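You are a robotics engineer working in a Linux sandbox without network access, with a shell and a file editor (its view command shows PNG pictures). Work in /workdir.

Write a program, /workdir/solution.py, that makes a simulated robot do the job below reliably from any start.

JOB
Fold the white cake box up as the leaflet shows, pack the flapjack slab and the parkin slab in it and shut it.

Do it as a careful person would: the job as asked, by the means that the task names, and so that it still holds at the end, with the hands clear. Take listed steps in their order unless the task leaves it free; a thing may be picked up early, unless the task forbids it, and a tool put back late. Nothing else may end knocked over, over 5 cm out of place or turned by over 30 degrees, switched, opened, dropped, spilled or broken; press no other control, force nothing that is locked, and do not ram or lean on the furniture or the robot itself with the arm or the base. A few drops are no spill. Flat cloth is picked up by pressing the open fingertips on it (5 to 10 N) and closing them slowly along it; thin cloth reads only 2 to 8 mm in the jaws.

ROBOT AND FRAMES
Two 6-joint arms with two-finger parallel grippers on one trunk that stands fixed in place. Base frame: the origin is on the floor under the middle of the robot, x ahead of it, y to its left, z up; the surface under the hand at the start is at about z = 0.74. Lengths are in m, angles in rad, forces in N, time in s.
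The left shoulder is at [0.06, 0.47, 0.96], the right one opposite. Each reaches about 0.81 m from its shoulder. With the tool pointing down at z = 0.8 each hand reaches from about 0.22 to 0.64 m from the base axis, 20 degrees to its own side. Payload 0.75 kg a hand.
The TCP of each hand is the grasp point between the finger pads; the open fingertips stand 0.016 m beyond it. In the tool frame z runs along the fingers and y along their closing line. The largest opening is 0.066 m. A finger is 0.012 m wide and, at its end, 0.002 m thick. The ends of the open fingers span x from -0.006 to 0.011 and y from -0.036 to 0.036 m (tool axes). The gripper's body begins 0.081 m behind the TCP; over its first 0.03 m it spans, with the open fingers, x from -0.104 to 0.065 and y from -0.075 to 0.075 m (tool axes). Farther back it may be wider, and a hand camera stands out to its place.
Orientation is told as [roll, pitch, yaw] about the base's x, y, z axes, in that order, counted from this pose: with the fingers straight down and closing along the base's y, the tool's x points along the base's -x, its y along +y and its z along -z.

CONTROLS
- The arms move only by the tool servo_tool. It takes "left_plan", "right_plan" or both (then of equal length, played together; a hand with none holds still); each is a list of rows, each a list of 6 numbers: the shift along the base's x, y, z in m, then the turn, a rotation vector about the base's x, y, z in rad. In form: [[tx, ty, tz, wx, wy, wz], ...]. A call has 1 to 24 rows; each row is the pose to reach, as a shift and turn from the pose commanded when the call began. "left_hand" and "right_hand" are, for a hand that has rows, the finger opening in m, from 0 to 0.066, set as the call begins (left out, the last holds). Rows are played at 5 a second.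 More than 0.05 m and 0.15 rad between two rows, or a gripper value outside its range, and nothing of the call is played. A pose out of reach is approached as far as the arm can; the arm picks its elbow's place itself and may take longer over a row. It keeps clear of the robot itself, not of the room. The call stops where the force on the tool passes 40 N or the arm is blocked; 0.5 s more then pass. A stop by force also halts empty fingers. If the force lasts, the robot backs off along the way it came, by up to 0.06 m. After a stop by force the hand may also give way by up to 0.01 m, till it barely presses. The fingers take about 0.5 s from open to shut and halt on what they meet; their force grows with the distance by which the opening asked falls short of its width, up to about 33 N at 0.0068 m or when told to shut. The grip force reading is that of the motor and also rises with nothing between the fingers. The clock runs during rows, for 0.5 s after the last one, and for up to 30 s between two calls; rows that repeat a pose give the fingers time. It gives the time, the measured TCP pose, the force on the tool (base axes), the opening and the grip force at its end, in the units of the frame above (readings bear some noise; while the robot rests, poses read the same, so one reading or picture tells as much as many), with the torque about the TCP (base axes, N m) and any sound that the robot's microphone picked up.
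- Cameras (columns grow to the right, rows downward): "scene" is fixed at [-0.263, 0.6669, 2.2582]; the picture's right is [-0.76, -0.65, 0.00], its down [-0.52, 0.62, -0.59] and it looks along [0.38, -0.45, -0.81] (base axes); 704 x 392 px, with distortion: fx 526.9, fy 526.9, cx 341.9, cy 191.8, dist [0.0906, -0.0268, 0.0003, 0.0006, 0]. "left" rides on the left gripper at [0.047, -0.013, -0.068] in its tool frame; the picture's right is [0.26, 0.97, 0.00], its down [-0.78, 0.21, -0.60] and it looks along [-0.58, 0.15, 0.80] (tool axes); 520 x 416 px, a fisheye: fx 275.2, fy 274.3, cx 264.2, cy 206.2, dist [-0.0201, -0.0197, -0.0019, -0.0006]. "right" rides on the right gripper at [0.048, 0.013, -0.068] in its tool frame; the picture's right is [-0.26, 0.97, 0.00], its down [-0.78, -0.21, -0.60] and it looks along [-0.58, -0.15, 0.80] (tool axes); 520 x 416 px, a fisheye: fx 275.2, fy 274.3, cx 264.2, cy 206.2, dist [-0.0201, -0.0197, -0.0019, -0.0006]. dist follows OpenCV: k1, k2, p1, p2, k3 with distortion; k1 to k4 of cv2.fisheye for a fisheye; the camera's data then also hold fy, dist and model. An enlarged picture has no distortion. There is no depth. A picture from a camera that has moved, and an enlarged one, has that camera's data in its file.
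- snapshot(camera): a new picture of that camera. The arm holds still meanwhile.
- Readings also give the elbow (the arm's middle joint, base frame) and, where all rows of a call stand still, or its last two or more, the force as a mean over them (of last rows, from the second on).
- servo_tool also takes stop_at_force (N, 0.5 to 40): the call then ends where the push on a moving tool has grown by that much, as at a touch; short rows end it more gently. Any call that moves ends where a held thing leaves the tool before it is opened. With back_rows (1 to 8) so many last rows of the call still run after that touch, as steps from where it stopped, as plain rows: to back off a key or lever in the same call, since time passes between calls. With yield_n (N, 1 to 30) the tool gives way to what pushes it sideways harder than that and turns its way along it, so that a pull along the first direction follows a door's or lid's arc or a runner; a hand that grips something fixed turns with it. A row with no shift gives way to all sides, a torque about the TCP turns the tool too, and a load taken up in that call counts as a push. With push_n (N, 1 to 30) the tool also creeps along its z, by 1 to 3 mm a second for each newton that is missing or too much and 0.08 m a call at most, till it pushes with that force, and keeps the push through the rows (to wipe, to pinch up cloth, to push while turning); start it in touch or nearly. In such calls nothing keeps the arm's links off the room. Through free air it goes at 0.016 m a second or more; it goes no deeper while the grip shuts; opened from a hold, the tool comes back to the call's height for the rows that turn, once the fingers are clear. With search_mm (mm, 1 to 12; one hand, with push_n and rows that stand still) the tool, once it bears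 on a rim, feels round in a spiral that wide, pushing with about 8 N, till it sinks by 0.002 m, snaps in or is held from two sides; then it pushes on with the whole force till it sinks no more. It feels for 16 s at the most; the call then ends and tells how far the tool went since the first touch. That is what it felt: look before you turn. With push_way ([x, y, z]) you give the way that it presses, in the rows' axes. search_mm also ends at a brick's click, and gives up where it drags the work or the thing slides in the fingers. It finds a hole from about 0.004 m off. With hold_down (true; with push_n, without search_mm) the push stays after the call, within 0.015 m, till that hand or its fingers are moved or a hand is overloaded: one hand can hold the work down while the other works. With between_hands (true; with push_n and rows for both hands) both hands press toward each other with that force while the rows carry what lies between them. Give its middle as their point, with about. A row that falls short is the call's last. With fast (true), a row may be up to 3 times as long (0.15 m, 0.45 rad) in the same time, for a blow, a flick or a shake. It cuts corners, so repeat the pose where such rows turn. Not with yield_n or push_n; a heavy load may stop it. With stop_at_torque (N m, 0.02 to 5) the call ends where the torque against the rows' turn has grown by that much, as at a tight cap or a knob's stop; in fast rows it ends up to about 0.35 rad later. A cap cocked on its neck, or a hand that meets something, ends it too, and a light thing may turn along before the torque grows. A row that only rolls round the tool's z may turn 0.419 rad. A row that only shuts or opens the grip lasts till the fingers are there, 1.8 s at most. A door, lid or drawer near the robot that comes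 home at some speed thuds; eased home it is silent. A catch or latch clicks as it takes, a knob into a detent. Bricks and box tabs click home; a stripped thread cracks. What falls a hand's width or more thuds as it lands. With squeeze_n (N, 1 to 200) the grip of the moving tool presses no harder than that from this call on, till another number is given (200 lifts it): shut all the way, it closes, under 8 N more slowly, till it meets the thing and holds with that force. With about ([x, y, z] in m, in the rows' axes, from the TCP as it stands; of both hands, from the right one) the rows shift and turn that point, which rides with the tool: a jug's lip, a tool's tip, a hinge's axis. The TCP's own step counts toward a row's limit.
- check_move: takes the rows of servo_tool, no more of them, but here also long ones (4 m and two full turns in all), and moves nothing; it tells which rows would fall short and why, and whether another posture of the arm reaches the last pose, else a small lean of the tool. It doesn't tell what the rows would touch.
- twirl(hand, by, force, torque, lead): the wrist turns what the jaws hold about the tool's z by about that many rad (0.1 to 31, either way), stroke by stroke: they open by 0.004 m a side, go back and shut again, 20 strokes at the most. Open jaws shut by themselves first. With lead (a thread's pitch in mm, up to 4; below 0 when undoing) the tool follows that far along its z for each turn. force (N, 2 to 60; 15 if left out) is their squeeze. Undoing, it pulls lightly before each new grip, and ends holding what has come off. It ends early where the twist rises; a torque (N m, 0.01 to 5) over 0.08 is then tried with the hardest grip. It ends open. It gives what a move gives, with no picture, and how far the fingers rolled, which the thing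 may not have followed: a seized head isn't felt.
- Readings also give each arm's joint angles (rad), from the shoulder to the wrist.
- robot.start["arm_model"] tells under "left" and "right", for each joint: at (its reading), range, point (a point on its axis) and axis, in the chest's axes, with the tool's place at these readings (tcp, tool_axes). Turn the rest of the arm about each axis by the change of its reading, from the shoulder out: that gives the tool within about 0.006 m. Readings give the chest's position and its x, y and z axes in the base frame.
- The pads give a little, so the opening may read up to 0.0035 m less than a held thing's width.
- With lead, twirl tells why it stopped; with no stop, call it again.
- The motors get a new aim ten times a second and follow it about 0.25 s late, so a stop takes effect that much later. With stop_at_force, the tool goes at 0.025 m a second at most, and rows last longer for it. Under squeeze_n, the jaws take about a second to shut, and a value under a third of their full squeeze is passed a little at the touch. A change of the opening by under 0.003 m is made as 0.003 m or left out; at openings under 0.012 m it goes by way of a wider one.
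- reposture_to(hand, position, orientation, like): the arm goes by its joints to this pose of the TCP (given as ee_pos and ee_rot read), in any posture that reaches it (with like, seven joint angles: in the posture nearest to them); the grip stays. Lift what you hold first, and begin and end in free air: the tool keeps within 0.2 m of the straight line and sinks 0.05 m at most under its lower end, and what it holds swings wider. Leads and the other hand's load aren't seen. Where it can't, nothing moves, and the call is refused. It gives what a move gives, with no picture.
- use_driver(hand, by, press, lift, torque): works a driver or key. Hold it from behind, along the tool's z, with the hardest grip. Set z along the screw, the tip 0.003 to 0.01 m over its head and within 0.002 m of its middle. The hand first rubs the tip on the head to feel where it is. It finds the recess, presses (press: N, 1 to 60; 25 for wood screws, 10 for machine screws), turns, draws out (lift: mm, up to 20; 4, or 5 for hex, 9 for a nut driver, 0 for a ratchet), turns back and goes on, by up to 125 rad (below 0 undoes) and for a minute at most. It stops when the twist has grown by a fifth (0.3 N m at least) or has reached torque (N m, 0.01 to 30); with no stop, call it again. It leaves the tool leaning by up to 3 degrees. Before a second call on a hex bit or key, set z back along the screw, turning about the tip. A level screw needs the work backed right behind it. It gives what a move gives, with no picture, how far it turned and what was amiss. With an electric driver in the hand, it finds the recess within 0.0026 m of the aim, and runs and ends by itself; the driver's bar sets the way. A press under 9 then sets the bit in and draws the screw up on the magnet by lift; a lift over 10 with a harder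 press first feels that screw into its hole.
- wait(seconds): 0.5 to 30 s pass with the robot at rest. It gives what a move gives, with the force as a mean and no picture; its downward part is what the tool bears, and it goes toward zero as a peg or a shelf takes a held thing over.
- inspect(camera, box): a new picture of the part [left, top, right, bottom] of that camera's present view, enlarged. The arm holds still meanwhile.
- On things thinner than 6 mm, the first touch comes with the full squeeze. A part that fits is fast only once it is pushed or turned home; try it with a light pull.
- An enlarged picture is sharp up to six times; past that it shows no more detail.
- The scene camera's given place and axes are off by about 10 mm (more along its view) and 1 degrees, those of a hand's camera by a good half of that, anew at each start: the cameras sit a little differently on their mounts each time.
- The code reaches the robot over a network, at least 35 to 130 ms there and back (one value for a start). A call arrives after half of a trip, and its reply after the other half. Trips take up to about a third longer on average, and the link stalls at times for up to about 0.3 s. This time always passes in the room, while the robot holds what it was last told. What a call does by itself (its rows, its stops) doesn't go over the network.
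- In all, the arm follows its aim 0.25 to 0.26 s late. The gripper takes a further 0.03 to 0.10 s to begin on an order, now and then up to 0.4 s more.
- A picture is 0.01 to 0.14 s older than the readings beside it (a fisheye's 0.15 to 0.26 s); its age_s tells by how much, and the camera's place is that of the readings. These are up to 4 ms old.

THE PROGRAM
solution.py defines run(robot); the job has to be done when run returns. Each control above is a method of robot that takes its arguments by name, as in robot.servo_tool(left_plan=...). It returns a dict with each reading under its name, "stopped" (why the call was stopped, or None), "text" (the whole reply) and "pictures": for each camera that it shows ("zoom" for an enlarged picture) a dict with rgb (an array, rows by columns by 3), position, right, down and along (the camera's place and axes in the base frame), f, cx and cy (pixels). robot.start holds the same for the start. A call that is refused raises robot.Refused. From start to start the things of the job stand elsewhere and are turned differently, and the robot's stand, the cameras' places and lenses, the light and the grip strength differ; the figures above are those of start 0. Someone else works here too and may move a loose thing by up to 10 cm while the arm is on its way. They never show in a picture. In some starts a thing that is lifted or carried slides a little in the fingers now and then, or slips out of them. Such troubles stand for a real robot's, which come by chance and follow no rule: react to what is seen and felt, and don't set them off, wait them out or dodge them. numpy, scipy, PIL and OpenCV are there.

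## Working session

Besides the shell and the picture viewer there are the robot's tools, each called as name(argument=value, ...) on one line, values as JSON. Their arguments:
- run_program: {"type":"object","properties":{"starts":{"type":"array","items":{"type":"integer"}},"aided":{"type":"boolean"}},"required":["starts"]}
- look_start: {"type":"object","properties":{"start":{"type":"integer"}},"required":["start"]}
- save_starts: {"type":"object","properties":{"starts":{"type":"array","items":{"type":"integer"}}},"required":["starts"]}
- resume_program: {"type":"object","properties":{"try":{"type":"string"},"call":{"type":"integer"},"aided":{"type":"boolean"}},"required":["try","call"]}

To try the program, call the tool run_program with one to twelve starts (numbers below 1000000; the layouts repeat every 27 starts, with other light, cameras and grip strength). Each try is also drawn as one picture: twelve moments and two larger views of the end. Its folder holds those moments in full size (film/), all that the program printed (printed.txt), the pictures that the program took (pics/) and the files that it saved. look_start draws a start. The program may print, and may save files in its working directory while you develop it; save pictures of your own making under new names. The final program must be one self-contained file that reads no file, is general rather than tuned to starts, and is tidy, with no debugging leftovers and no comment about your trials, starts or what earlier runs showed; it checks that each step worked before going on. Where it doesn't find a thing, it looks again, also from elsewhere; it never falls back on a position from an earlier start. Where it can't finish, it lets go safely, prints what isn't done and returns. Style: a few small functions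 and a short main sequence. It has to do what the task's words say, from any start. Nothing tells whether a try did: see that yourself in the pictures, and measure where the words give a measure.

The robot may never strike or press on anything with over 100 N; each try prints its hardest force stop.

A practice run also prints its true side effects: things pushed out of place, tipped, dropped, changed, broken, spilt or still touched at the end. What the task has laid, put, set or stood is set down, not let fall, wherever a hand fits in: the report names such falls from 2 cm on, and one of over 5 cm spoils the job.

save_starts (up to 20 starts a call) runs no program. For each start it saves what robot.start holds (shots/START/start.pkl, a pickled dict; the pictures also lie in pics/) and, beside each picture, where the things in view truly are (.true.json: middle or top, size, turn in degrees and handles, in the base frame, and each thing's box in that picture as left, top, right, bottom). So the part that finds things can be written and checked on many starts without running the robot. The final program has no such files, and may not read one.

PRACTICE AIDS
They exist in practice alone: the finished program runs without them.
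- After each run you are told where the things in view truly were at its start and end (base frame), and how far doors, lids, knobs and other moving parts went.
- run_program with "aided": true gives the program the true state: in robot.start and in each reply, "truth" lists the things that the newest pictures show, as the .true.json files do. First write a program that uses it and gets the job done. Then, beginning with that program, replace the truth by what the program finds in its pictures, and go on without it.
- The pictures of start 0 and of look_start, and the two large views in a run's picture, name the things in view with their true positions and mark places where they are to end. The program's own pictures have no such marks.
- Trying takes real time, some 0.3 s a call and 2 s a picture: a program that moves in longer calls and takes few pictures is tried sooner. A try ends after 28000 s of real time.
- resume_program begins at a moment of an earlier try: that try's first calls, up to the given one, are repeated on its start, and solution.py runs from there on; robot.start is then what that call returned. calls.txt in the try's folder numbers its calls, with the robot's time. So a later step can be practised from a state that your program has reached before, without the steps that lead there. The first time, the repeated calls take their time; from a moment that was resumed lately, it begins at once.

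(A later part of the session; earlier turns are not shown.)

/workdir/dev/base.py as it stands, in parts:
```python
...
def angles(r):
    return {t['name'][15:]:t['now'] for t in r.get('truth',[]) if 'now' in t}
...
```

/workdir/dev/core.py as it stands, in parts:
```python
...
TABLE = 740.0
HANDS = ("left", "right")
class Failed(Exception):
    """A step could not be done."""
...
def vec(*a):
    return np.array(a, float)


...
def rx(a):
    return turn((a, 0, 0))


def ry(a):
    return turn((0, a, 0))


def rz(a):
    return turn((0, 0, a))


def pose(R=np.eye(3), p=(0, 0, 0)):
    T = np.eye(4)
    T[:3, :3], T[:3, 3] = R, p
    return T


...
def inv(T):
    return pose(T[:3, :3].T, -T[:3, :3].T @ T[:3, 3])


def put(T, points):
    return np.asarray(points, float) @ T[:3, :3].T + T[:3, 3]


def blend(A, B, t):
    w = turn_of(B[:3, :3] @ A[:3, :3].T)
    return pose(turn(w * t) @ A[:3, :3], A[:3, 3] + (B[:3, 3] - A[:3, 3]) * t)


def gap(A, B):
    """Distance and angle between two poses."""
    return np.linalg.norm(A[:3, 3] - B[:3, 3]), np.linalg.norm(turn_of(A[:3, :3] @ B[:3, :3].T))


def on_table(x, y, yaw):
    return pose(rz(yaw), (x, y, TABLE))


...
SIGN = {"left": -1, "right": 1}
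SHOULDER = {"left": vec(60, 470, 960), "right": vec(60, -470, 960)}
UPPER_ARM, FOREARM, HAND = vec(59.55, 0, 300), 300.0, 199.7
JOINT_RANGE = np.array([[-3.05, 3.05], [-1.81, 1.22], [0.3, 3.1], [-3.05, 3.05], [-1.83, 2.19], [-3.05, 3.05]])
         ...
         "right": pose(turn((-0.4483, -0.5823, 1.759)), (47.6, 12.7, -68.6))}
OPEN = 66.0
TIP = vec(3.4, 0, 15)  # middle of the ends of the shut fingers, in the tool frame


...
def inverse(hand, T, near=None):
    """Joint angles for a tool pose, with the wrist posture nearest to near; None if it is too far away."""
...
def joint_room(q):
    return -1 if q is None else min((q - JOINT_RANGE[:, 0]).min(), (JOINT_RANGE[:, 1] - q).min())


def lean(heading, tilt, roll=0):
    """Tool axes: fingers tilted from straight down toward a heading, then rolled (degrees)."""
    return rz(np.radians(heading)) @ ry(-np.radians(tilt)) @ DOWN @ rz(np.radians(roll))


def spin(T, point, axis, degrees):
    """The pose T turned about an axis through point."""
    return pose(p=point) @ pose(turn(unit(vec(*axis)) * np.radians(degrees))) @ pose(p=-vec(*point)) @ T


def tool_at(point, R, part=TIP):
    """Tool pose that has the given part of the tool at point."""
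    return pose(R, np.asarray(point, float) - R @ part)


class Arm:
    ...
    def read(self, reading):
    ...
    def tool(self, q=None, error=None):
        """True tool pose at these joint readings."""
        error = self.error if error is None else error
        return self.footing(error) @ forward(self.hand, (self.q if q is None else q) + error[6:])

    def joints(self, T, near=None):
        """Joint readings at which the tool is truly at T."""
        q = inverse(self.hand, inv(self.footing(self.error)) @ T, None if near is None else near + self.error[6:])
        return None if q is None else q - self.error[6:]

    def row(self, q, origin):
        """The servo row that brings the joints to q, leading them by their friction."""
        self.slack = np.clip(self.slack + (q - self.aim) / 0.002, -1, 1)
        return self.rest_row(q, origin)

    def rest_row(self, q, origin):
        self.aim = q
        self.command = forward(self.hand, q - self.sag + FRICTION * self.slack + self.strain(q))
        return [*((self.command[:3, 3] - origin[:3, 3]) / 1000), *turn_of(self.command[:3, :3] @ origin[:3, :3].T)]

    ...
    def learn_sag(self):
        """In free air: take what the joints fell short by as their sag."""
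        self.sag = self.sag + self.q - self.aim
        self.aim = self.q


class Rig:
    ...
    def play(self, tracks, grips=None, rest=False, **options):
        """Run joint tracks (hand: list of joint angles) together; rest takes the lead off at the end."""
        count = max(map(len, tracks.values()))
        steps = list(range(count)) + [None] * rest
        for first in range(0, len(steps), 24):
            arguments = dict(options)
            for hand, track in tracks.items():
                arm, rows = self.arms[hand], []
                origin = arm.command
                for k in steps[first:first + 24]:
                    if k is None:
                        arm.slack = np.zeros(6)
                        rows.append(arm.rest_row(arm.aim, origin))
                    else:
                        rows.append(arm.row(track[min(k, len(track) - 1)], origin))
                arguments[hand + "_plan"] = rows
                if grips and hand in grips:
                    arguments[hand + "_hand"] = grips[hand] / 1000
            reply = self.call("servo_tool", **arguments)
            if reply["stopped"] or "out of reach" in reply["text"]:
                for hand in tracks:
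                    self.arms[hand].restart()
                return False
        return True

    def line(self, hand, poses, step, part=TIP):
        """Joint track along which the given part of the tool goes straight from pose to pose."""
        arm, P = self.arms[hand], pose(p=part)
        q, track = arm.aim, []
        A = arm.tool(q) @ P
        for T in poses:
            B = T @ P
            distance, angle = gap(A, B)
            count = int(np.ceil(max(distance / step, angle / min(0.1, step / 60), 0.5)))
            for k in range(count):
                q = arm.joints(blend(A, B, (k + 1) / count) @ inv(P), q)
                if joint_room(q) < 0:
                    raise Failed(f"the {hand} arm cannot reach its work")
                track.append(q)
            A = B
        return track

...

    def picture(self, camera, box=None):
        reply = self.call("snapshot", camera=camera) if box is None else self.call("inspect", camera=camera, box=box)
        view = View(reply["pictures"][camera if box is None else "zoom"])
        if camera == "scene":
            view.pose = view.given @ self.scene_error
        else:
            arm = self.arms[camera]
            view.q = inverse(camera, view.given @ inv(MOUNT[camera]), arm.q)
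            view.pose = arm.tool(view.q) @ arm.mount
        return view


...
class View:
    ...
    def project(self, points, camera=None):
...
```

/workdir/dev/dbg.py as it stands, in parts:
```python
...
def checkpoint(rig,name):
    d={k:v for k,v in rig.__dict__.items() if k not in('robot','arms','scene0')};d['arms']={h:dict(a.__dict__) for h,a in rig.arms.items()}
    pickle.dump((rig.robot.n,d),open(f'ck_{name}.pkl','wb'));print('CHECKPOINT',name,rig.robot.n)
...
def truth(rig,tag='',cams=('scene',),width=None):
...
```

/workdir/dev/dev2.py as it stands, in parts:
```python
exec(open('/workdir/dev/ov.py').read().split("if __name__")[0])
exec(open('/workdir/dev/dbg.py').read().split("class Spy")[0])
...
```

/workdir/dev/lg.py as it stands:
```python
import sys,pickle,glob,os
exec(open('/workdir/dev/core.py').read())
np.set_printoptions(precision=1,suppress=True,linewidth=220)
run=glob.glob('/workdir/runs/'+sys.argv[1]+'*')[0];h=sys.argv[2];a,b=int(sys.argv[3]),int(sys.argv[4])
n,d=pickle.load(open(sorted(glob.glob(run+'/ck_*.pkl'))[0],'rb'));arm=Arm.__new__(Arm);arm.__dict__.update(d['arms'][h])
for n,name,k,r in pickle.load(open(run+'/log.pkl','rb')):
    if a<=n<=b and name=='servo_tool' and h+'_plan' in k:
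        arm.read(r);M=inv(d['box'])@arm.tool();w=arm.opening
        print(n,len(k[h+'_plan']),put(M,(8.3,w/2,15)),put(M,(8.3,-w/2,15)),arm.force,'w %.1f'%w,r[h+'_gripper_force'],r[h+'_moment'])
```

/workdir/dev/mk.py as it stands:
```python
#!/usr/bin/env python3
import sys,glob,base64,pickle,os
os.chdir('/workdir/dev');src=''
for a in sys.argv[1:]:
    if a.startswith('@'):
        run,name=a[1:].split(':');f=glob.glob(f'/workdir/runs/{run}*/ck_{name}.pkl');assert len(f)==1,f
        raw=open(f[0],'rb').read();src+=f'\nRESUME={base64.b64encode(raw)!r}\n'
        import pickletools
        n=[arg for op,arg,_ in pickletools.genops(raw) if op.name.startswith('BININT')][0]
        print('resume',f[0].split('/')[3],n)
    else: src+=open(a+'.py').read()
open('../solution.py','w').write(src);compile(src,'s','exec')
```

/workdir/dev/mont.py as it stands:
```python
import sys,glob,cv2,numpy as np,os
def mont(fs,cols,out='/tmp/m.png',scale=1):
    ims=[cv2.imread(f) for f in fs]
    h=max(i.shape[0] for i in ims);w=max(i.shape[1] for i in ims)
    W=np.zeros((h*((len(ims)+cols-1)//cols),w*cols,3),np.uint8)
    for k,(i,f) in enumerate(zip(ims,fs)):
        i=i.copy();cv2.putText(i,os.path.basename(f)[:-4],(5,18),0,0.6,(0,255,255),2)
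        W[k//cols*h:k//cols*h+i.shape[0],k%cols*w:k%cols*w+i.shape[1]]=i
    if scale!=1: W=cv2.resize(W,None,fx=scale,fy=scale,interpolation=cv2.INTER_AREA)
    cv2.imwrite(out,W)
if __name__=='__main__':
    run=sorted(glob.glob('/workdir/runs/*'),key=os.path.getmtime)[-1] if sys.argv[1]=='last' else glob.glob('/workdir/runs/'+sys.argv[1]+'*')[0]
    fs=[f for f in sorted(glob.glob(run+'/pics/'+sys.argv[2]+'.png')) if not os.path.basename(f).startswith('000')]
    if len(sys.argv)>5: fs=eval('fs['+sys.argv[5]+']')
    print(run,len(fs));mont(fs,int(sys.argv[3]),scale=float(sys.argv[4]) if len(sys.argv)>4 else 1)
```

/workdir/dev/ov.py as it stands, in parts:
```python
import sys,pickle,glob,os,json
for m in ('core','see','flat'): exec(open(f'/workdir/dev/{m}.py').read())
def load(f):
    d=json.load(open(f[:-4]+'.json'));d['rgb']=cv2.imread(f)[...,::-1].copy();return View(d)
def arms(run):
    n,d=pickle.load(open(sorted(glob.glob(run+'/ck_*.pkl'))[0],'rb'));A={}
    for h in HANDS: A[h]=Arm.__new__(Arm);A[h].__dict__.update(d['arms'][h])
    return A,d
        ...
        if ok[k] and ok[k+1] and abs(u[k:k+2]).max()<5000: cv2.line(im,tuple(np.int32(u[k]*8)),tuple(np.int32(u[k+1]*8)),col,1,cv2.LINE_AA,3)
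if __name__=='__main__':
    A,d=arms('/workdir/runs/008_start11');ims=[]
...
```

View /tmp/m.png

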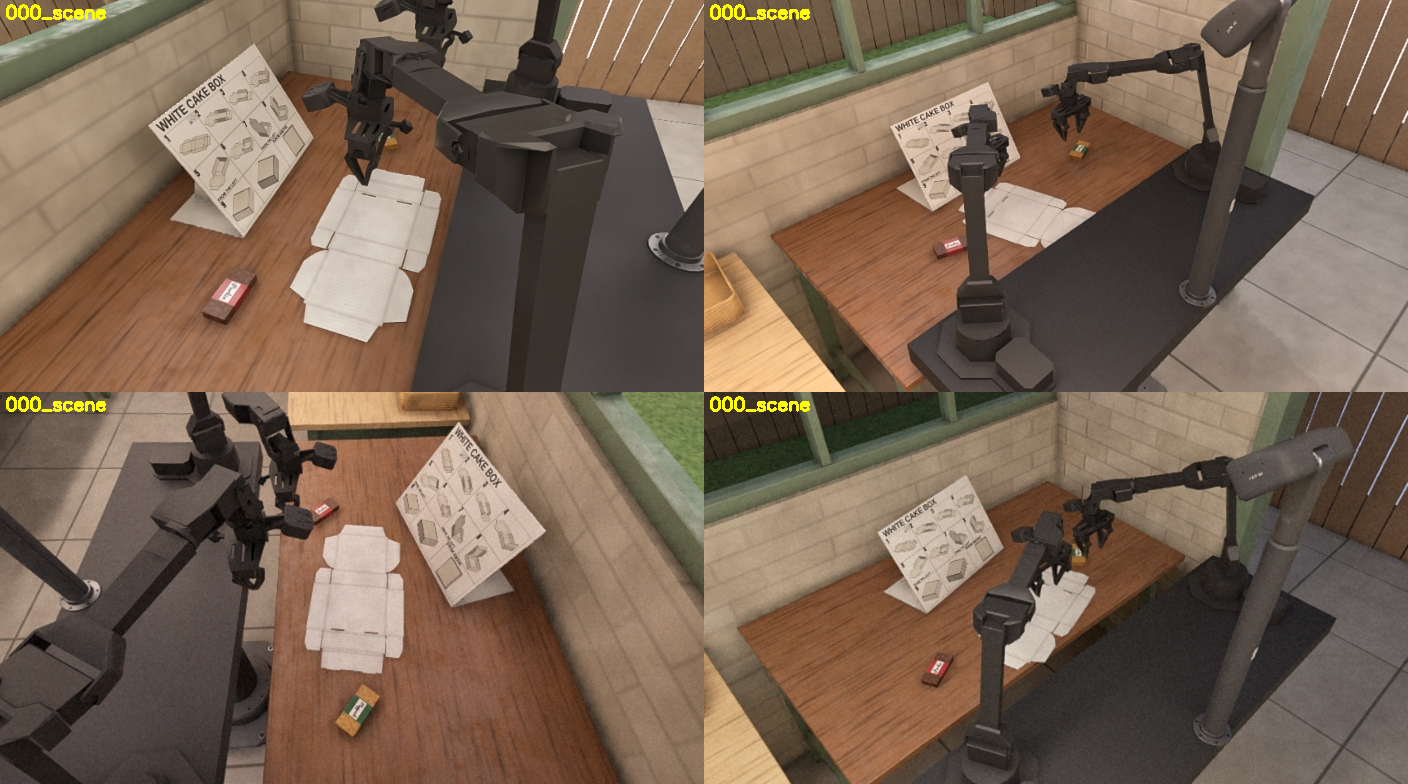

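```bash
cd /workdir/dev; python3 - <<'E'
s=open('core.py').read()
s=s.replace('''    def row(self, q, origin):
        """The servo row that brings the joints to q, leading them by their friction."""
''','''    def row(self, state, origin):
        """The servo row for a state (joint angles, push), leading the joints by their friction."""
        q, self.push = state[:6], state[6:]
''')
a=s.index('    def line(self');b=s.index('    def picture(self')
s=s[:a]+'''    def line(self, hand, stops, step):
        """Track along which the fingertips go straight from stop to stop; a stop is a pose or (pose, push)."""
        arm, P = self.arms[hand], pose(p=TIP)
        q, force, track = arm.aim, arm.push, []
        A = arm.tool(q) @ P
        for stop in stops:
            T, push = stop if isinstance(stop, tuple) else (stop, force)
            B, change = T @ P, vec(*push) - force
            distance, angle = gap(A, B)
            count = int(np.ceil(max(distance / step, angle / min(0.1, step / 60), np.linalg.norm(change) / 7, 0.5)))
            for t in (np.arange(count) + 1) / count:
                q = arm.joints(blend(A, B, t) @ inv(P), q)
                if joint_room(q) < 0:
                    raise Failed(f"the {hand} arm cannot reach its work")
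                track.append(np.r_[q, force + change * t])
            A, force = B, force + change
        return track

    def swing(self, hand, T):
        """Track that goes straight in the joints' angles."""
        arm = self.arms[hand]
        q = arm.joints(T)
        if joint_room(q) < 0:
            raise Failed(f"the {hand} arm cannot reach its work")
        path = [arm.tool(arm.aim + (q - arm.aim) * t) for t in np.linspace(0, 1, 13)]
        need = max(max(d / 33, a / 0.11) for d, a in map(gap, path, path[1:]))
        count = int(np.ceil(max(12 * need, np.abs(q - arm.aim).max() / 0.2, 1)))
        return [np.r_[arm.aim + (q - arm.aim) * (k + 1) / count, 0, 0, 0] for k in range(count)]

    def move(self, hand, *stops, step=6.0, grip=None, hold=0, **options):
        track = self.line(hand, stops, step)
        return self.play({hand: track + track[-1:] * hold}, None if grip is None else {hand: grip}, **options)

    def settle(self, hand, T, within=1.0):
        """In free air: correct until the fingertips are at their goal."""
        arm = self.arms[hand]
        for _ in range(4):
            off = np.linalg.norm(put(arm.tool(), TIP) - put(T, TIP))
            arm.learn_sag()
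            if off < within:
                return
            self.move(hand, T, step=10, hold=2, rest=True)

    def reach(self, hand, *poses, step=25.0, grip=None, within=1.2):
        """Go through free air and end exactly at the last pose."""
        self.move(hand, *[(T, FREE) for T in poses], step=step, grip=grip, hold=2, rest=True)
        self.settle(hand, poses[-1], within)

'''+s[b:]
s=s.replace("rows.append(arm.rest_row(arm.aim, origin))","rows.append(arm.rest_row(arm.aim, origin))").replace("OPEN = 66.0\n","OPEN = 66.0\nFREE = (0, 0, 0)\n")
open('core.py','w').write(s)
E
cat > e13.py <<'E'
@guarded
def run(rig):
    B=rig.box;h='right';a=rig.arms[h];s=1
    def say(tag=''):
        A,b=truth(rig,tag,('right',));M=inv(rig.true_box if b else B)@a.tool();w=a.opening
        print('      in',put(M,(8.3,s*w/2,15)),'out',put(M,(8.3,-s*w/2,15)),a.force,'w %.1f'%w)
    R=lambda phi,lam: ry(np.radians(s*phi))@lean(90,lam)
    w=60;inner=lambda w:vec(8.3,s*w/2,15)
    P=lambda z:B@tool_at((s*76,-20,z),R(3.5,25),inner(w))
    rig.play({h:rig.swing(h,P(80))},{h:w});rig.reach(h,P(10));say('hover')
    rig.move(h,P(2.7),(P(2.7),(0,0,-25)),hold=1);checkpoint(rig,'pressed')
    rig.move(h,P(2.7),hold=5,grip=40,squeeze_n=16);say('shut')
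    w=a.opening;T=inv(B)@a.tool();pivot=put(T,inner(w));pivot[2]=2.7;T=tool_at(pivot,R(3.5,25),inner(w))
    rig.move(h,*[(B@spin(T,pivot,(0,-s,0),d),(-s*H,0,-N)) for d,H,N in((10,3,25),(20,4,22),(30,4,18),(40,4,15),(50,4,14),(55,4,14))]);say('rolled')
    T=a.tool(a.aim)
    rig.move(h,(T,(0,0,-8)),hold=2,grip=66);rig.move(h,(T,FREE),pose(p=(-s*25,0,60))@T,step=15);say('free');checkpoint(rig,'p')
E
./mk.py core see flat dbg @008:cal e13
```

```text
resume 008_start11 36
```

resume_program(try="008_start11", call=36, aided=true)

```text
start 11: the program ran to its end; ended at 107 s after 16 calls; force stops 0; side effects: bake box is still touched; picture: runs/021_start11/film.png
truly, at the start (base frame, m): white cake box middle [0.336, 0.004, 0.741], turned 1.0 degrees; flapjack slab middle [0.413, -0.319, 0.75], turned -60.0 degrees; white cake box inside top [0.336, 0.006, 0.743], turned 1.0 degrees; parkin slab middle [0.545, 0.309, 0.75], turned 88.0 degrees; white cake box back wall middle [0.333, 0.105, 0.741], turned to -0.0 degrees (shut 90.0, open 0.0); white cake box lid middle [0.331, 0.2, 0.741], turned to 0.0 degrees (shut 90.0, open 0.0); white cake box left back ear middle [0.228, 0.102, 0.741], turned to 0.0 degrees (shut 90.0, open 0.0); white cake box right back ear middle [0.439, 0.107, 0.741], turned to 0.0 degrees (shut 90.0, open 0.0); white cake box left lid wing middle [0.236, 0.201, 0.741], turned to 0.0 degrees (shut 90.0, open 0.0); white cake box right lid wing middle [0.427, 0.206, 0.741], turned to 0.0 degrees (shut 90.0, open 0.0); white cake box lid flap middle [0.329, 0.291, 0.741], turned to 0.0 degrees (shut 90.0, open 0.0); white cake box left side middle [0.23, 0.002, 0.741], turned to -0.0 degrees (shut 90.0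, open 0.0); white cake box right side middle [0.441, 0.007, 0.741], turned to -0.0 degrees (shut 90.0, open 0.0); white cake box left front ear middle [0.232, -0.101, 0.741], turned to -0.0 degrees (shut 90.0, open 0.0); white cake box front wall middle [0.338, -0.097, 0.741], turned to -0.0 degrees (shut 90.0, open 0.0); white cake box wall top middle [0.338, -0.124, 0.741], turned to -0.0 degrees (shut 90.0, open 0.0)
truly, at the end (base frame, m): white cake box middle [0.301, 0.004, 0.769], turned 2.0 degrees; flapjack slab middle [0.413, -0.319, 0.75], turned -60.0 degrees; parkin slab middle [0.545, 0.309, 0.75], turned 88.0 degrees; white cake box right side middle [0.404, 0.007, 0.791], turned to 0.1 degrees (shut 90.0, open 0.0); white cake box right front ear middle [0.407, -0.095, 0.791], turned to 0.0 degrees (shut 90.0, open 0.0); white cake box right back ear middle [0.401, 0.107, 0.791], turned to 0.0 degrees (shut 90.0, open 0.0); white cake box front wall middle [0.304, -0.097, 0.769], turned to 0.1 degrees (shut 90.0, open 0.0); white cake box back wall middle [0.298, 0.105, 0.768], turned to -0.7 degrees (shut 90.0, open 0.0); white cake box left side middle [0.198, 0.001, 0.747], turned to 0.1 degrees (shut 90.0, open 0.0); white cake box right lid wing middle [0.389, 0.206, 0.787], turned to 0.0 degrees (shut 90.0, open 0.0); white cake box left back ear middle [0.195, 0.101, 0.746], turned to 0.0 degrees (shut 90.0, open 0.0); white cake box lid middle [0.296, 0.2, 0.767], turned to -0.0 degrees (shut 90.0, open 0.0); white cake box left lid wing middle [0.203, 0.201, 0.747], turned to 0.0 degrees (shut 90.0, open 0.0); box leaflet middle [0.704, -0.042, 0.873], turned -89.0 degrees; white cake box lid flap middle [0.293, 0.291, 0.765], turned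 to 0.0 degrees (shut 90.0, open 0.0)
truly, parts that move: white cake box back wall turns from 90 (shut) to 0 (open) degrees: -0 at the start, -0.7 to -0 on the way, -0.7 at the end; white cake box lid turns from 90 (shut) to 0 (open) degrees: 0 at the start, 0 to 0 on the way, -0 at the end; white cake box left back ear turns from 90 (shut) to 0 (open) degrees: 0 at the start, 0 to 0 on the way, 0 at the end; white cake box right back ear turns from 90 (shut) to 0 (open) degrees: 0 at the start, 0 to 0 on the way, 0 at the end; white cake box left lid wing turns from 90 (shut) to 0 (open) degrees: 0 at the start, 0 to 0 on the way, 0 at the end; white cake box right lid wing turns from 90 (shut) to 0 (open) degrees: 0 at the start, 0 to 0 on the way, 0 at the end; white cake box lid flap turns from 90 (shut) to 0 (open) degrees: 0 at the start, 0 to 0 on the way, 0 at the end; white cake box left side turns from 90 (shut) to 0 (open) degrees: -0 at the start, -0 to 0.1 on the way, 0.1 at the end
44 hover |  | ([0.339, 0.006, 0.742], 2.0, 0)
      in [ 72.1 -23.4   8.9] out [131.9 -24.1   5. ] [ 0.9 -0.8  0.5] w 60.0
CHECKPOINT pressed 45
47 shut |  | ([0.341, 0.006, 0.742], 2.0, 0)
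      in [ 82.2 -25.    2. ] out [128.6 -25.3  -0.2] [-1.2 -0.1 23.9] w 46.4
49 rolled |  | ([0.336, 0.004, 0.742], 1.0, 0)
      in [ 81.1 -24.    2.6] out [107.  -22.8  30.8] [ 4.9  1.5 16. ] w 38.3
52 free | back=-0.7 | ([0.301, 0.004, 0.769], 2.0, 12)
      in [ 78.4 -24.1  47.5] out [122.5 -21.8  96.6] [ 3.   4.1 -4.7] w 66.0
CHECKPOINT p 52
```

```bash
cd /workdir/dev; python3 - <<'E'
import pickle,glob
for n,name,k,r in pickle.load(open(glob.glob('/workdir/runs/021*/log.pkl')[0],'rb')):
    if 'truth' in r and name=='snapshot':
        print(n,[(t['name'][15:],t['centre'],t.get('yaw')) for t in r['truth'] if t['name'].startswith('white') and 'centre' in t][:5])
print([t for t in r['truth'] if t['name']=='white cake box'])
E
python3 lg.py 021 right 40 52; python3 mont.py 021 '*right' 2 0.9
```

```text
37 [('', [0.336, 0.004, 0.741], 1.0), ('lid flap', [0.329, 0.291, 0.741], None), ('lid', [0.331, 0.2, 0.741], None), ('right lid wing', [0.427, 0.206, 0.741], None), ('left lid wing', [0.236, 0.201, 0.741], None)]
44 [('', [0.339, 0.006, 0.742], 2.0), ('right side', [0.444, 0.009, 0.742], None), ('right front ear', [0.447, -0.093, 0.742], None), ('right back ear', [0.441, 0.109, 0.742], None), ('front wall', [0.342, -0.095, 0.742], None)]
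47 [('', [0.341, 0.006, 0.742], 2.0), ('right side', [0.446, 0.009, 0.742], None), ('right front ear', [0.45, -0.093, 0.742], None), ('right back ear', [0.443, 0.11, 0.742], None), ('front wall', [0.344, -0.095, 0.742], None)]
49 [('', [0.336, 0.004, 0.742], 1.0), ('right side', [0.442, 0.006, 0.742], None), ('right front ear', [0.444, -0.096, 0.742], None), ('front wall', [0.339, -0.097, 0.742], None), ('right back ear', [0.439, 0.106, 0.742], None)]
52 [('', [0.301, 0.004, 0.769], 2.0), ('right side', [0.404, 0.007, 0.791], None), ('right front ear', [0.407, -0.095, 0.791], None), ('right back ear', [0.401, 0.107, 0.791], None), ('front wall', [0.304, -0.097, 0.769], None)]
[{'name': 'white cake box', 'centre': [0.301, 0.004, 0.769], 'size': [0.163, 0.153, 0.003], 'yaw': 2.0, 'tilt': 12, 'foot_top_z': [0.75, 0.788]}]
40 5 [ 76.4 -23.8   6.9] [136.2 -24.    2.9] [-4.  -3.3  2. ] w 60.0 0.1 [0.03, 0.0, -0.06]
41 4 [ 76.3 -18.5   8.6] [136.2 -18.5   5.2] [ 0.  -0.3  0.7] w 60.0 0.1 [0.06, 0.02, 0.0]
42 4 [ 75.4 -19.8   8.3] [135.3 -19.8   4.7] [1.2 2.7 1.5] w 60.0 0.1 [-0.07, 0.0, 0.01]
43 4 [ 75.6 -20.6   8.9] [135.5 -20.6   5. ] [ 0.9 -0.8  0.5] w 60.0 0.1 [-0.03, -0.06, 0.05]
45 7 [ 76.4 -22.6   2.6] [134.9 -21.6  -0.4] [-3.9 -3.6 31.6] w 58.6 0.0 [-0.09, -0.75, -0.27]
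46 6 [ 87.8 -22.1   2. ] [134.1 -21.9  -0.2] [-1.2 -0.1 23.9] w 46.4 12.7 [0.1, 0.2, 0.12]
48 11 [ 81.2 -24.5   2.6] [107.1 -23.4  30.8] [ 4.9  1.5 16. ] w 38.3 0.1 [-0.09, 0.03, -0.1]
50 4 [ 80.  -24.5   2.8] [121.7 -23.5  51.1] [ 3.6  0.7 14.2] w 63.8 0.0 [0.11, -0.09, -0.02]
51 7 [ 43.9 -22.3  47.5] [ 87.9 -19.6  96.6] [ 3.   4.1 -4.7] w 66.0 0.0 [0.05, -0.08, -0.1]
/workdir/runs/021_start11 4
```

View /tmp/m.png

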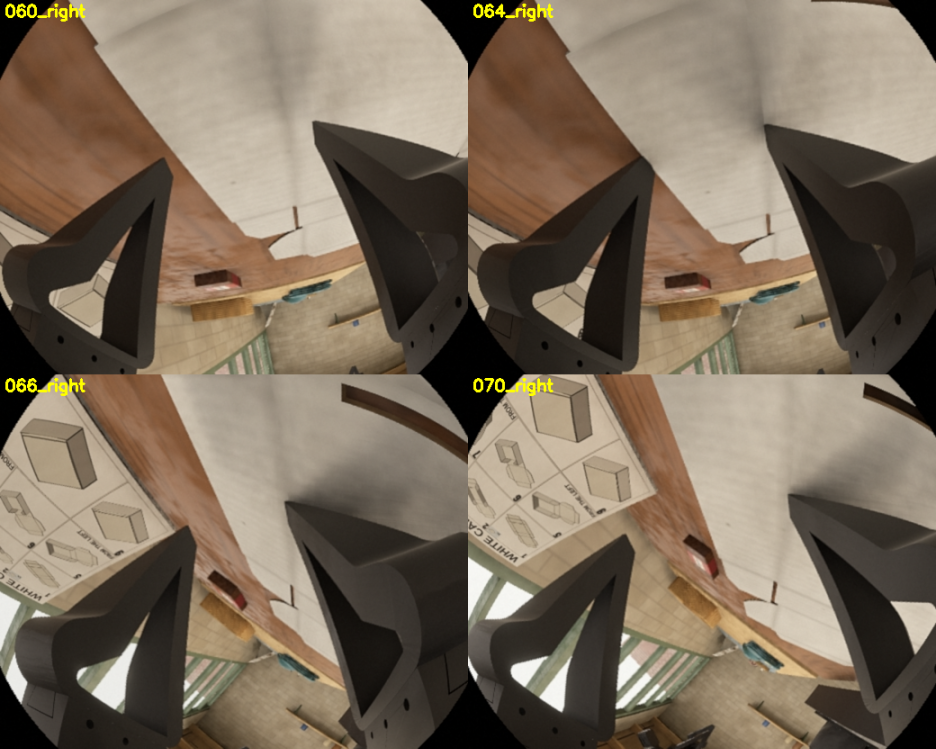

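```bash
cd /workdir/dev; python3 - <<'E'
import json,glob,numpy as np
for k in range(27):
    D={}
    for f in glob.glob(f'/workdir/shots/{k}/pics/*.true.json'):
        d=json.load(open(f));d=d if isinstance(d,list) else d.get('things',d)
        for t in d: D[t['name']]=t
    L=D.get('box leaflet',{});b=D['white cake box']
    f=lambda n:(np.int32(np.array(D[n]['centre'][:2])*1000).tolist(),int(D[n]['yaw'])) if n in D else None
    print(k,f('white cake box'),'leaf',f('box leaflet'),'fj',f('flapjack slab'),'pk',f('parkin slab'))
print(L,[n for n in D if not n.startswith('white')])
E
```

```text
0 ([319, -126], -31) leaf None fj ([408, -459], -51) pk ([585, 229], 87)
1 ([400, 31], 39) leaf None fj ([385, -275], -132) pk ([304, 388], 114)
2 ([392, 70], -165) leaf None fj ([275, -322], -161) pk ([467, 364], -141)
3 ([423, -49], 0) leaf None fj ([517, -402], 89) pk ([362, 371], 60)
4 ([396, -109], -5) leaf None fj ([517, -426], -117) pk ([305, 370], -129)
5 ([473, -15], -8) leaf None fj ([458, -288], -129) pk ([383, 352], 42)
6 ([384, -69], 0) leaf None fj ([555, -346], 44) pk ([569, 322], 42)
7 ([326, 155], -158) leaf None fj ([391, -247], -146) pk ([587, 352], -70)
8 ([478, -98], 23) leaf None fj ([482, -334], 161) pk ([546, 363], 58)
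9 ([450, -102], 23) leaf None fj ([342, -338], 3) pk ([540, 326], -47)
10 ([354, -33], -32) leaf None fj ([295, -283], -45) pk ([297, 386], -76)
11 ([336, 4], 1) leaf None fj ([413, -319], -60) pk ([545, 309], 88)
12 ([405, -85], 42) leaf None fj ([329, -375], -51) pk ([498, 231], -92)
13 ([496, -27], 5) leaf None fj ([422, -357], -164) pk ([362, 371], 34)
14 ([431, 36], 108) leaf None fj ([528, -381], 112) pk ([440, 287], -109)
15 ([435, -28], 126) leaf None fj ([340, -464], 83) pk ([453, 281], 63)
16 ([400, -34], -164) leaf None fj ([337, -443], -12) pk ([362, 338], 63)
17 ([289, -17], -8) leaf None fj ([438, -259], -165) pk ([489, 399], 82)
18 ([441, -113], 65) leaf None fj ([500, -369], -59) pk ([355, 343], -2)
19 ([347, 102], 23) leaf None fj ([358, -249], -88) pk ([522, 364], 152)
20 ([470, -97], 19) leaf None fj ([564, -347], -44) pk ([467, 346], -61)
21 ([382, 65], 130) leaf None fj ([510, -345], 52) pk ([407, 456], 51)
22 ([392, -32], 16) leaf None fj ([414, -342], 114) pk ([504, 331], -102)
23 ([316, -16], -27) leaf None fj ([494, -253], 76) pk ([251, 413], -105)
24 ([426, 35], 5) leaf None fj ([443, -399], 51) pk ([551, 352], 132)
25 ([317, 57], -160) leaf None fj ([496, -326], 169) pk ([431, 324], 2)
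26 ([353, 7], 170) leaf None fj ([550, -246], -137) pk ([320, 476], 157)
{} ['flapjack slab', 'parkin slab']
```

```bash
cd /workdir/dev; cat > ortho.py <<'E'
import sys
exec(open('/workdir/dev/ov.py').read().split("if __name__")[0])
ims=[]
for k in range(27):
    v=load(f'/workdir/shots/{k}/pics/000_scene.png')
    X,Y=np.meshgrid(np.arange(900,100,-5.),np.arange(600,-600,-5.),indexing='ij');u=v.project(np.stack([X,Y,0*X+740],-1)).astype(np.float32)
    im=cv2.remap(v.rgb[...,::-1],u[...,0],u[...,1],cv2.INTER_LINEAR).copy()
    for x in (600,170): im[(900-x)//5,::3]=(0,255,255)
    im[::3,120]=(0,255,255);cv2.putText(im,str(k),(3,18),0,0.6,(0,255,0),2);ims.append(im)
ims+=[ims[0]*0]*3
cv2.imwrite('/tmp/m.png',np.vstack([np.hstack(ims[i:i+6]) for i in range(0,30,6)]))
E
python3 ortho.py; grep -h -o "box leaflet middle[^;]*" ../runs/*/printed.txt ../runs/*/calls.txt 2>/dev/null | sort | uniq -c
```

```text
(no output)
```

View /tmp/m.png

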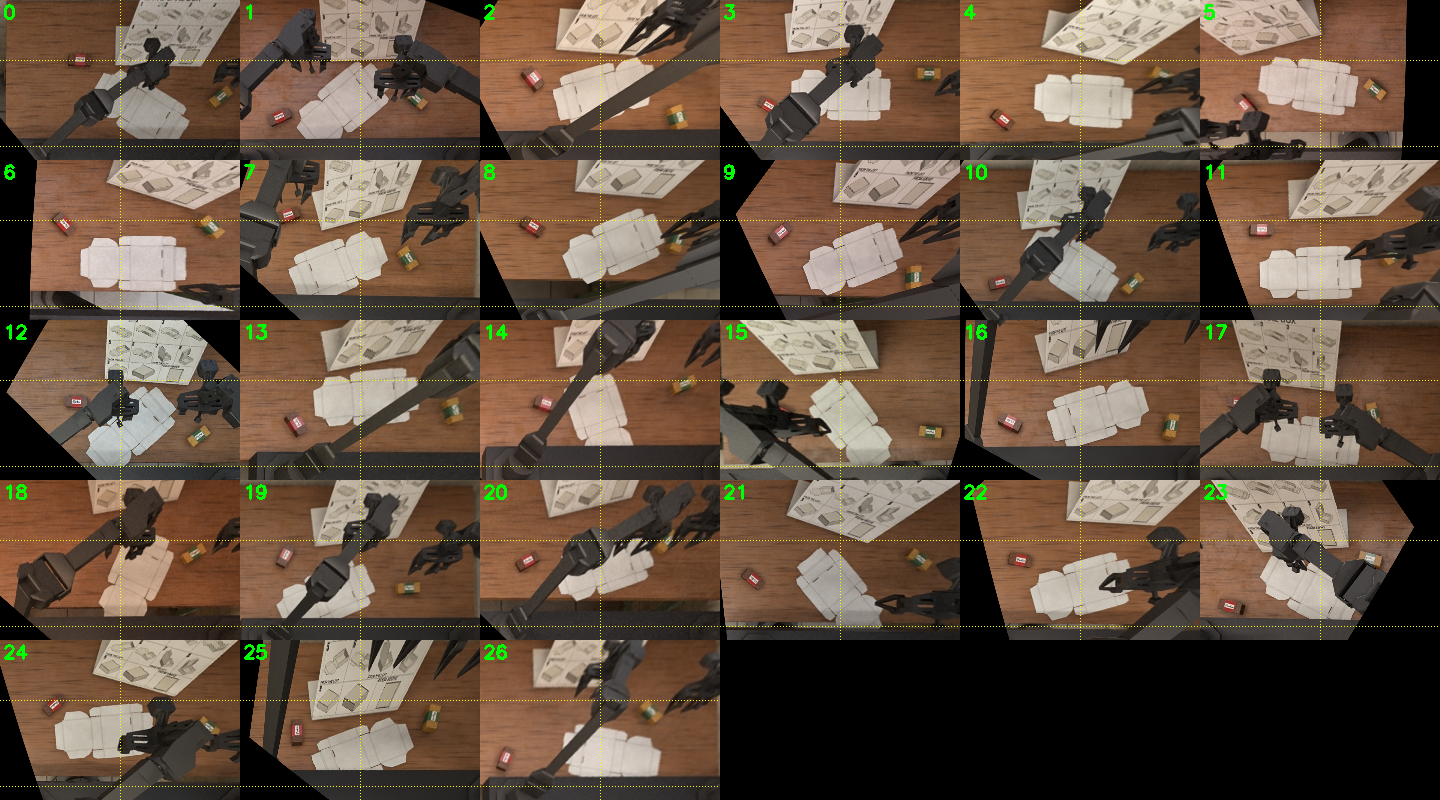

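```bash
cd /workdir/dev; cat > box.py <<'E'


# ---------------------------------------------------------------- the box

CARD = 3.0
# Panels of the blank: parent, the way outward from the crease, the crease's place along that way, outline.
# The blank's x runs toward its far side and its y toward the lid; the near panels mirror the far ones.
PANELS = {
    "base": (None, (0, 0), 0, [(81.5, -76.5), (81.5, 76.5)]),
    "far side": ("base", (1, 0), 81.5, [(81.5, -73.3), (130, -73.3), (130, 73.3), (81.5, 73.3)]),
    "far front ear": ("far side", (0, -1), 73.3, [(84.7, -73.3), (84.7, -131.7), (118, -131.7), (128, -111.5), (128, -73.3)]),
    "far back ear": ("far side", (0, 1), 73.3, [(128, 73.3), (128, 108), (118, 127.3), (85, 127.3), (85, 73.3)]),
    "front wall": ("base", (0, -1), 76.5, [(83.3, -124.6), (83.3, -82), (82, -76.5)]),
    "wall top": ("front wall", (0, -1), 124.6, [(79, -131.3), (79, -124.6)]),
    "inner wall": ("wall top", (0, -1), 131.3, [(28.5, -176), (30.5, -179), (60.5, -179), (62.5, -176), (75.5, -176), (79, -131.3)]),
    "back wall": ("base", (0, 1), 76.5, [(82, 76.5), (82, 124.7)]),
    "lid": ("back wall", (0, 1), 124.7, [(78.3, 124.7), (78.3, 130), (77, 130), (77, 259.7), (78.3, 259.7), (78.3, 267.8)]),
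    "far wing": ("lid", (1, 0), 77, [(77, 130), (85.5, 131.3), (93.5, 136.5), (101.5, 145.5), (109.7, 158), (117.7, 173.7), (117.7, 244.5), (77, 260)]),
    "flap": ("lid", (0, 1), 267.8, [(72, 267.8), (61, 306.6)]),
}
for name, (parent, way, place, outline) in list(PANELS.items()):
    mirrored = np.array(outline)[::-1] * (-1, 1)
    if "far" in name:
        PANELS[name] = (parent, way, place, np.array(outline))
        PANELS[name.replace("far", "near")] = (parent.replace("far", "near"), (-way[0], way[1]), place, mirrored)
    else:
        PANELS[name] = (parent, way, place, np.r_[outline, mirrored])
CREASES = [name for name in PANELS if name != "base"]


class Box:
    """The blank's pose and how far each crease is folded (degrees)."""

    def __init__(self, T, angles=None):
        self.pose, self.angles = T, dict(angles or dict.fromkeys(CREASES, 0.0))

    def changed(self, T=None, angles=()):
        return Box(self.pose if T is None else T, {**self.angles, **dict(angles)})

    def place(self, name):
        """Takes a panel's points from the flat blank to where they are now."""
        parent, (x, y), place, _ = PANELS[name]
        if parent is None:
            return self.pose
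        return self.place(parent) @ spin(np.eye(4), (x * place, y * place, CARD / 2), (y, -x, 0), self.angles[name])


def hold(x, y, heading, roll=90):
    """Tool pose on the flat blank that holds the card by its faces, the fingertips at x, y."""
    return tool_at((x, y, CARD / 2), lean(heading, 90, roll))
E
cat > chk.py <<'E'
import sys
for m in ('core','box'): exec(open(f'/workdir/dev/{m}.py').read())
from scipy.spatial import cKDTree
np.set_printoptions(precision=0,suppress=True,linewidth=220)
def cuboid(x,y,z,d=9):
    g=[np.linspace(a,b,max(2,int(abs(b-a)/d)+1)) for a,b in (x,y,z)];P=np.stack(np.meshgrid(*g,indexing='ij'),-1);m=np.ones(P.shape[:3],bool);m[1:-1,1:-1,1:-1]=0;return P[m]
def fingers(w):
    out=[]
    for d in np.arange(0,81,4.):
        x0,x1=-1.5-min(d,65)*.352,8.3+min(d,55)*.204;y0=d*.094;y1=1.8+min(d,55)*.422
        for s in(-1,1): out+=[(x,s*(w/2+y),15-d) for x in np.linspace(x0,x1,4) for y in(y0,y1)]
    return np.array(out)
def body(h):
    s=SIGN[h]
    return np.r_[cuboid((-20,20),(-75,75),(-106,-81)),cuboid((40,64),(s*13-13,s*13+13),(-99,-72)),cuboid((20,45),(-10,10),(-110,-90)),cuboid((-116,-65),(-21,21),(-143,-100)),cuboid((-65,-40),(-12,12),(-130,-110)),cuboid((-40,12),(-30,30),(-138,-106)),cuboid((-22,22),(-26,26),(-220,-138))]
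BODY={h:body(h) for h in HANDS}
def links(h,q):
    s=SIGN[h];up=rz(s*q[0])@ry(q[1]);e=SHOULDER[h]+up@UPPER_ARM;w=e+FOREARM*(up@ry(q[2]-np.pi/2))[:,0];c=np.linspace(e,w,20)
    return np.concatenate([c+26*d for d in np.r_[np.eye(3),-np.eye(3)]])
def card_dist(box,P,skip=()):
    best=(999,'')
    for n,(_,_,_,o) in PANELS.items():
        if n in skip: continue
        Q=put(inv(box.place(n)),P);z=abs(Q[:,2]-1.5)-1.5;k=np.where(z<min(best[0],40))[0]
        lo,hi=o.min(0),o.max(0);d=np.linalg.norm(np.maximum(np.maximum(lo-Q[k,:2],Q[k,:2]-hi),0),axis=1)
        if len(k):
            m=np.hypot(d,np.maximum(z[k],0)).min()
            if m<best[0]: best=(m,n)
    return best
def card_points(box): return np.concatenate([put(box.place(n),np.c_[o,np.full(len(o),1.5)]) for n,(_,_,_,o) in PANELS.items()])
def leaflet(P,foot): return (foot+0.6*(P[:,2]-TABLE)-P[:,0]).min()*.86
def plate(P): return np.hypot(np.maximum(P[:,0]-172,0),np.maximum(np.maximum(P[:,2]-833,768-P[:,2]),0)).min()
def check(tag,seq,foot=540,verbose=False):
    """seq: list of (box, {hand:(T,w,skip)})"""
    W={};last={}
    def low(k,v,i,note=''):
        if k not in W or v<W[k][0]: W[k]=(v,i,note)
    Q={h:[] for h in HANDS}
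    for i,(box,H) in enumerate(seq):
        pts={}
        for h,(T,w,skip) in H.items():
            q=inverse(h,T,last.get(h));c=h[0].upper()
            wr=np.linalg.norm(T[:3,3]-HAND*T[:3,2]-SHOULDER[h]);low(c+'reach',590-wr,i)
            B=put(T,BODY[h]);F=put(T,fingers(w));A=np.r_[B,F]
            if q is not None:
                r=np.minimum(q-JOINT_RANGE[:,0],JOINT_RANGE[:,1]-q);low(c+'room',np.degrees(r.min()),i,'j%d'%(r.argmin()+1));last[h]=q;Q[h].append(q);A=np.r_[A,links(h,q)];low(c+'j5',abs(np.degrees(q[4])),i)
            low(c+'table',B[:,2].min()-TABLE,i);low(c+'tip',F[:,2].min()-TABLE,i);low(c+'plate',plate(A),i);low(c+'leaf',leaflet(A,foot),i);pts[h]=A
            if box is not None:
                d,n=card_dist(box,B);low(c+'card',d,i,n);d,n=card_dist(box,F,skip);low(c+'fcard',d,i,n)
        if len(pts)==2: low('hands',cKDTree(pts['left']).query(pts['right'])[0].min(),i)
        if box is not None: P=card_points(box);low('bleaf',leaflet(P,foot),i);low('bplate',plate(P),i);low('bz',P[:,2].min()-TABLE-1.5,i)
    lim=dict(reach=35,room=15,j5=15,table=20,tip=3,plate=45,leaf=40,card=20,fcard=6,hands=45,bleaf=30,bplate=25,bz=-1)
    print(tag,' '.join(f'{k}={v:.0f}@{i}{n}' for k,(v,i,n) in W.items() if verbose or v<lim.get(k,lim.get(k[1:]))))
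    if verbose:
        for h in HANDS:
            if Q[h]: print('   ',h,np.degrees(Q[h][0]),np.degrees(Q[h][-1]))
    return W
E
cat > c1.py <<'E'
exec(open('/workdir/dev/chk.py').read())
F,K='right','left'
ALL=list(PANELS)
for X0,Y0,yaw in ((330,0,0),(380,0,0),(380,40,0),(360,20,-12),(360,20,12)):
    b=Box(on_table(X0,Y0,np.radians(yaw)));print('--',X0,Y0,yaw)
    for lam,roll in ((33,0),(42,0)):
        R=rx(np.radians(-3))@lean(0,lam,roll);part=vec(8.3,-28,15)
        T=tool_at((104,70,3),R,part)
        check(f'pinch {lam} {roll}',[(b,{K:(b.pose@spin(T,(104,70,3),(1,0,0),a),56,ALL)}) for a in (0,25,50)])
    for hd,roll in ((-90,90),(-90,-90),(-75,90),(-75,-90)):
        G=hold(106,97,hd,roll);seq=[]
        for beta in (0,20,40):
            bb=b.changed(b.pose@spin(np.eye(4),(-130,0,0),(0,-1,0),beta),{'far back ear':38});seq.append((bb,{K:(bb.place('far back ear')@G,3,['far back ear'])}))
        check(f'lift {hd} {roll}',seq)
    G=hold(106,97,-90,90)
    for hd,roll in ((145,90),(145,-90),(135,90),(135,-90)):
        S=hold(97,-20,hd,roll);seq=[(bb,{K:(bb.place('far back ear')@G,3,['far back ear']),F:(bb.place('far side')@S,50,['far side'])})]
        for beta,th in ((40,0),(40,50),(20,70),(0,90),(0,126)):
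            b2=b.changed(b.pose@spin(np.eye(4),(-130,0,0),(0,-1,0),beta),{'far side':th,'far back ear':20});seq.append((b2,{F:(b2.place('far side')@S,3,['far side'])}))
        check(f'side {hd} {roll}',seq)
E
python3 c1.py
```

```text
-- 330 0 0
pinch 33 0 Lreach=6@2 Lroom=-0@2j2 Ltable=19@2 Ltip=-0@0 Lcard=16@2base
pinch 42 0 Lreach=29@2 Lroom=5@2j2 Ltable=12@2 Ltip=-0@0 Lcard=9@2base
lift -90 90 Ltable=16@0 Lcard=13@0far wing
lift -90 -90 Ltable=16@0 Lleaf=23@0 Lcard=13@0far wing
lift -75 90 Lroom=-1@2j4 Ltable=10@0 Lplate=41@2 Lcard=7@1lid
lift -75 -90 Lroom=0@2j4 Ltable=11@0 Lcard=8@0lid
side 145 90 Lcard=13@0far wing Rreach=31@0 Rcard=6@0far front ear bz=-8@5
side 145 -90 Lcard=13@0far wing Rcard=20@5front wall Rfcard=5@1far front ear bz=-8@5
side 135 90 Lcard=13@0far wing Rroom=-41@5j6 Rtable=14@5 Rcard=0@0far front ear Rfcard=6@2far front ear bz=-8@5
side 135 -90 Lcard=13@0far wing Rroom=13@5j4 Rtable=-1@5 Rcard=2@5inner wall Rfcard=5@5far front ear bz=-8@5
-- 380 0 0
pinch 33 0 Lreach=-18@2 Lroom=13@1j2 Ltable=19@2 Ltip=-0@0 Lcard=16@2base bleaf=27@0
pinch 42 0 Lreach=6@2 Lroom=-2@2j2 Ltable=12@2 Ltip=-0@0 Lcard=9@2base bleaf=27@0
lift -90 90 Ltable=16@0 Lleaf=20@0 Lcard=13@0far wing bleaf=27@0
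lift -90 -90 Ltable=16@0 Lleaf=-20@0 Lcard=13@0far wing bleaf=27@0
lift -75 90 Lroom=9@2j4 Ltable=10@0 Lcard=7@0lid bleaf=27@0
lift -75 -90 Lroom=10@2j4 Ltable=11@0 Lleaf=18@0 Lcard=8@0lid bleaf=27@0
side 145 90 Lcard=13@0far wing Rreach=-10@0 Rroom=3@0j2 Rj5=10@5 Rcard=6@2far front ear bz=-8@5
side 145 -90 Lcard=13@0far wing Rreach=-4@0 Rroom=6@0j2 Rj5=11@5 Rcard=20@5front wall Rfcard=5@1far front ear bz=-8@5
side 135 90 Lcard=13@0far wing Rreach=22@0 Rroom=-30@5j6 Rtable=14@5 Rcard=0@0far front ear Rfcard=6@5far front ear bz=-8@5
side 135 -90 Lcard=13@0far wing Rreach=28@0 Rtable=-1@5 Rleaf=38@4 Rcard=2@5inner wall Rfcard=5@5far front ear bz=-8@5
-- 380 40 0
pinch 33 0 Lreach=15@2 Lroom=2@2j2 Ltable=19@2 Ltip=-0@0 Lcard=16@2base bleaf=27@0
pinch 42 0 Lroom=7@2j2 Ltable=12@2 Ltip=-0@0 Lcard=9@2base bleaf=27@0
lift -90 90 Ltable=16@0 Lleaf=20@0 Lcard=13@0far wing bleaf=27@0
lift -90 -90 Ltable=16@0 Lleaf=-20@0 Lcard=13@0far wing bleaf=27@0
lift -75 90 Ltable=10@0 Lcard=7@0lid bleaf=27@0
lift -75 -90 Ltable=11@0 Lleaf=18@0 Lcard=8@0lid bleaf=27@0
side 145 90 Lcard=13@0far wing Rreach=-32@0 Rcard=6@2far front ear bz=-8@5 Rroom=14@4j2 Rj5=5@5
side 145 -90 Lcard=13@0far wing Rreach=-27@0 Rcard=20@5front wall Rfcard=5@1far front ear bz=-8@5 Rroom=14@4j2 Rj5=6@5
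side 135 90 Lcard=13@0far wing Rreach=-0@0 Rroom=7@0j2 Rtable=14@5 Rcard=0@0far front ear Rfcard=6@5far front ear bz=-8@5
side 135 -90 Lcard=13@0far wing Rreach=6@0 Rroom=9@0j2 Rtable=-1@5 Rleaf=38@4 Rcard=2@5inner wall Rfcard=5@5far front ear bz=-8@5
-- 360 20 -12
pinch 33 0 Lreach=16@2 Lroom=2@2j2 Ltable=19@2 Ltip=-0@0 Lcard=16@2base bleaf=13@0
pinch 42 0 Lroom=7@2j2 Ltable=12@2 Ltip=-0@0 Lcard=9@2base bleaf=13@0
lift -90 90 Ltable=16@0 Lleaf=8@0 Lcard=13@0far wing bleaf=13@0
lift -90 -90 Lroom=15@0j2 Ltable=16@0 Lleaf=-33@0 Lcard=13@2far wing bleaf=13@0
lift -75 90 Ltable=10@0 Lleaf=31@0 Lcard=7@0lid bleaf=13@0
lift -75 -90 Ltable=11@0 Lleaf=-0@0 Lcard=8@0lid bleaf=13@0
side 145 90 Lcard=13@0far wing Rcard=6@0far front ear bleaf=13@4 bz=-8@5
side 145 -90 Lcard=13@0far wing Rcard=20@5front wall Rfcard=5@1far front ear bleaf=13@4 bz=-8@5
side 135 90 Lcard=13@0far wing Rtable=14@5 Rcard=0@0far front ear Rfcard=6@1far front ear bleaf=13@4 bz=-8@5
side 135 -90 Lcard=13@0far wing Rtable=-1@5 Rcard=2@5inner wall Rfcard=5@5far front ear bleaf=13@4 bz=-8@5
-- 360 20 12
pinch 33 0 Lreach=4@2 Lroom=-1@2j2 Ltable=19@2 Ltip=-0@0 Lcard=16@2base bleaf=28@0
pinch 42 0 Lreach=24@2 Lroom=3@2j2 Ltable=12@2 Ltip=-0@0 Lcard=9@2base bleaf=28@0
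lift -90 90 Lroom=6@2j4 Ltable=16@0 Lcard=13@0far wing bleaf=28@0
lift -90 -90 Lroom=8@2j4 Ltable=16@0 Lleaf=36@0 Lcard=13@0far wing bleaf=28@0
lift -75 90 Lroom=-22@2j4 Ltable=10@0 Lplate=36@2 Lcard=7@0lid bleaf=28@0
lift -75 -90 Lroom=-21@2j4 Ltable=11@0 Lcard=8@0lid bleaf=28@0
side 145 90 Lroom=6@0j4 Lcard=13@0far wing Rreach=-49@0 Rcard=6@0far front ear bz=-8@5 Rroom=-10@5j6 Rj5=11@5
side 145 -90 Lroom=6@0j4 Lcard=13@0far wing Rreach=-44@0 Rcard=20@5front wall Rfcard=5@1far front ear bz=-8@5 Rroom=13@4j2 Rj5=12@5
side 135 90 Lroom=6@0j4 Lcard=13@0far wing Rreach=-20@0 Rtable=14@5 Rcard=0@0far front ear Rfcard=6@1far front ear bz=-8@5 Rroom=-11@5j6
side 135 -90 Lroom=6@0j4 Lcard=13@0far wing Rreach=-14@0 Rroom=-2@1j2 Rtable=-1@5 Rleaf=40@4 Rcard=2@5inner wall Rfcard=5@1far front ear bz=-8@5
```

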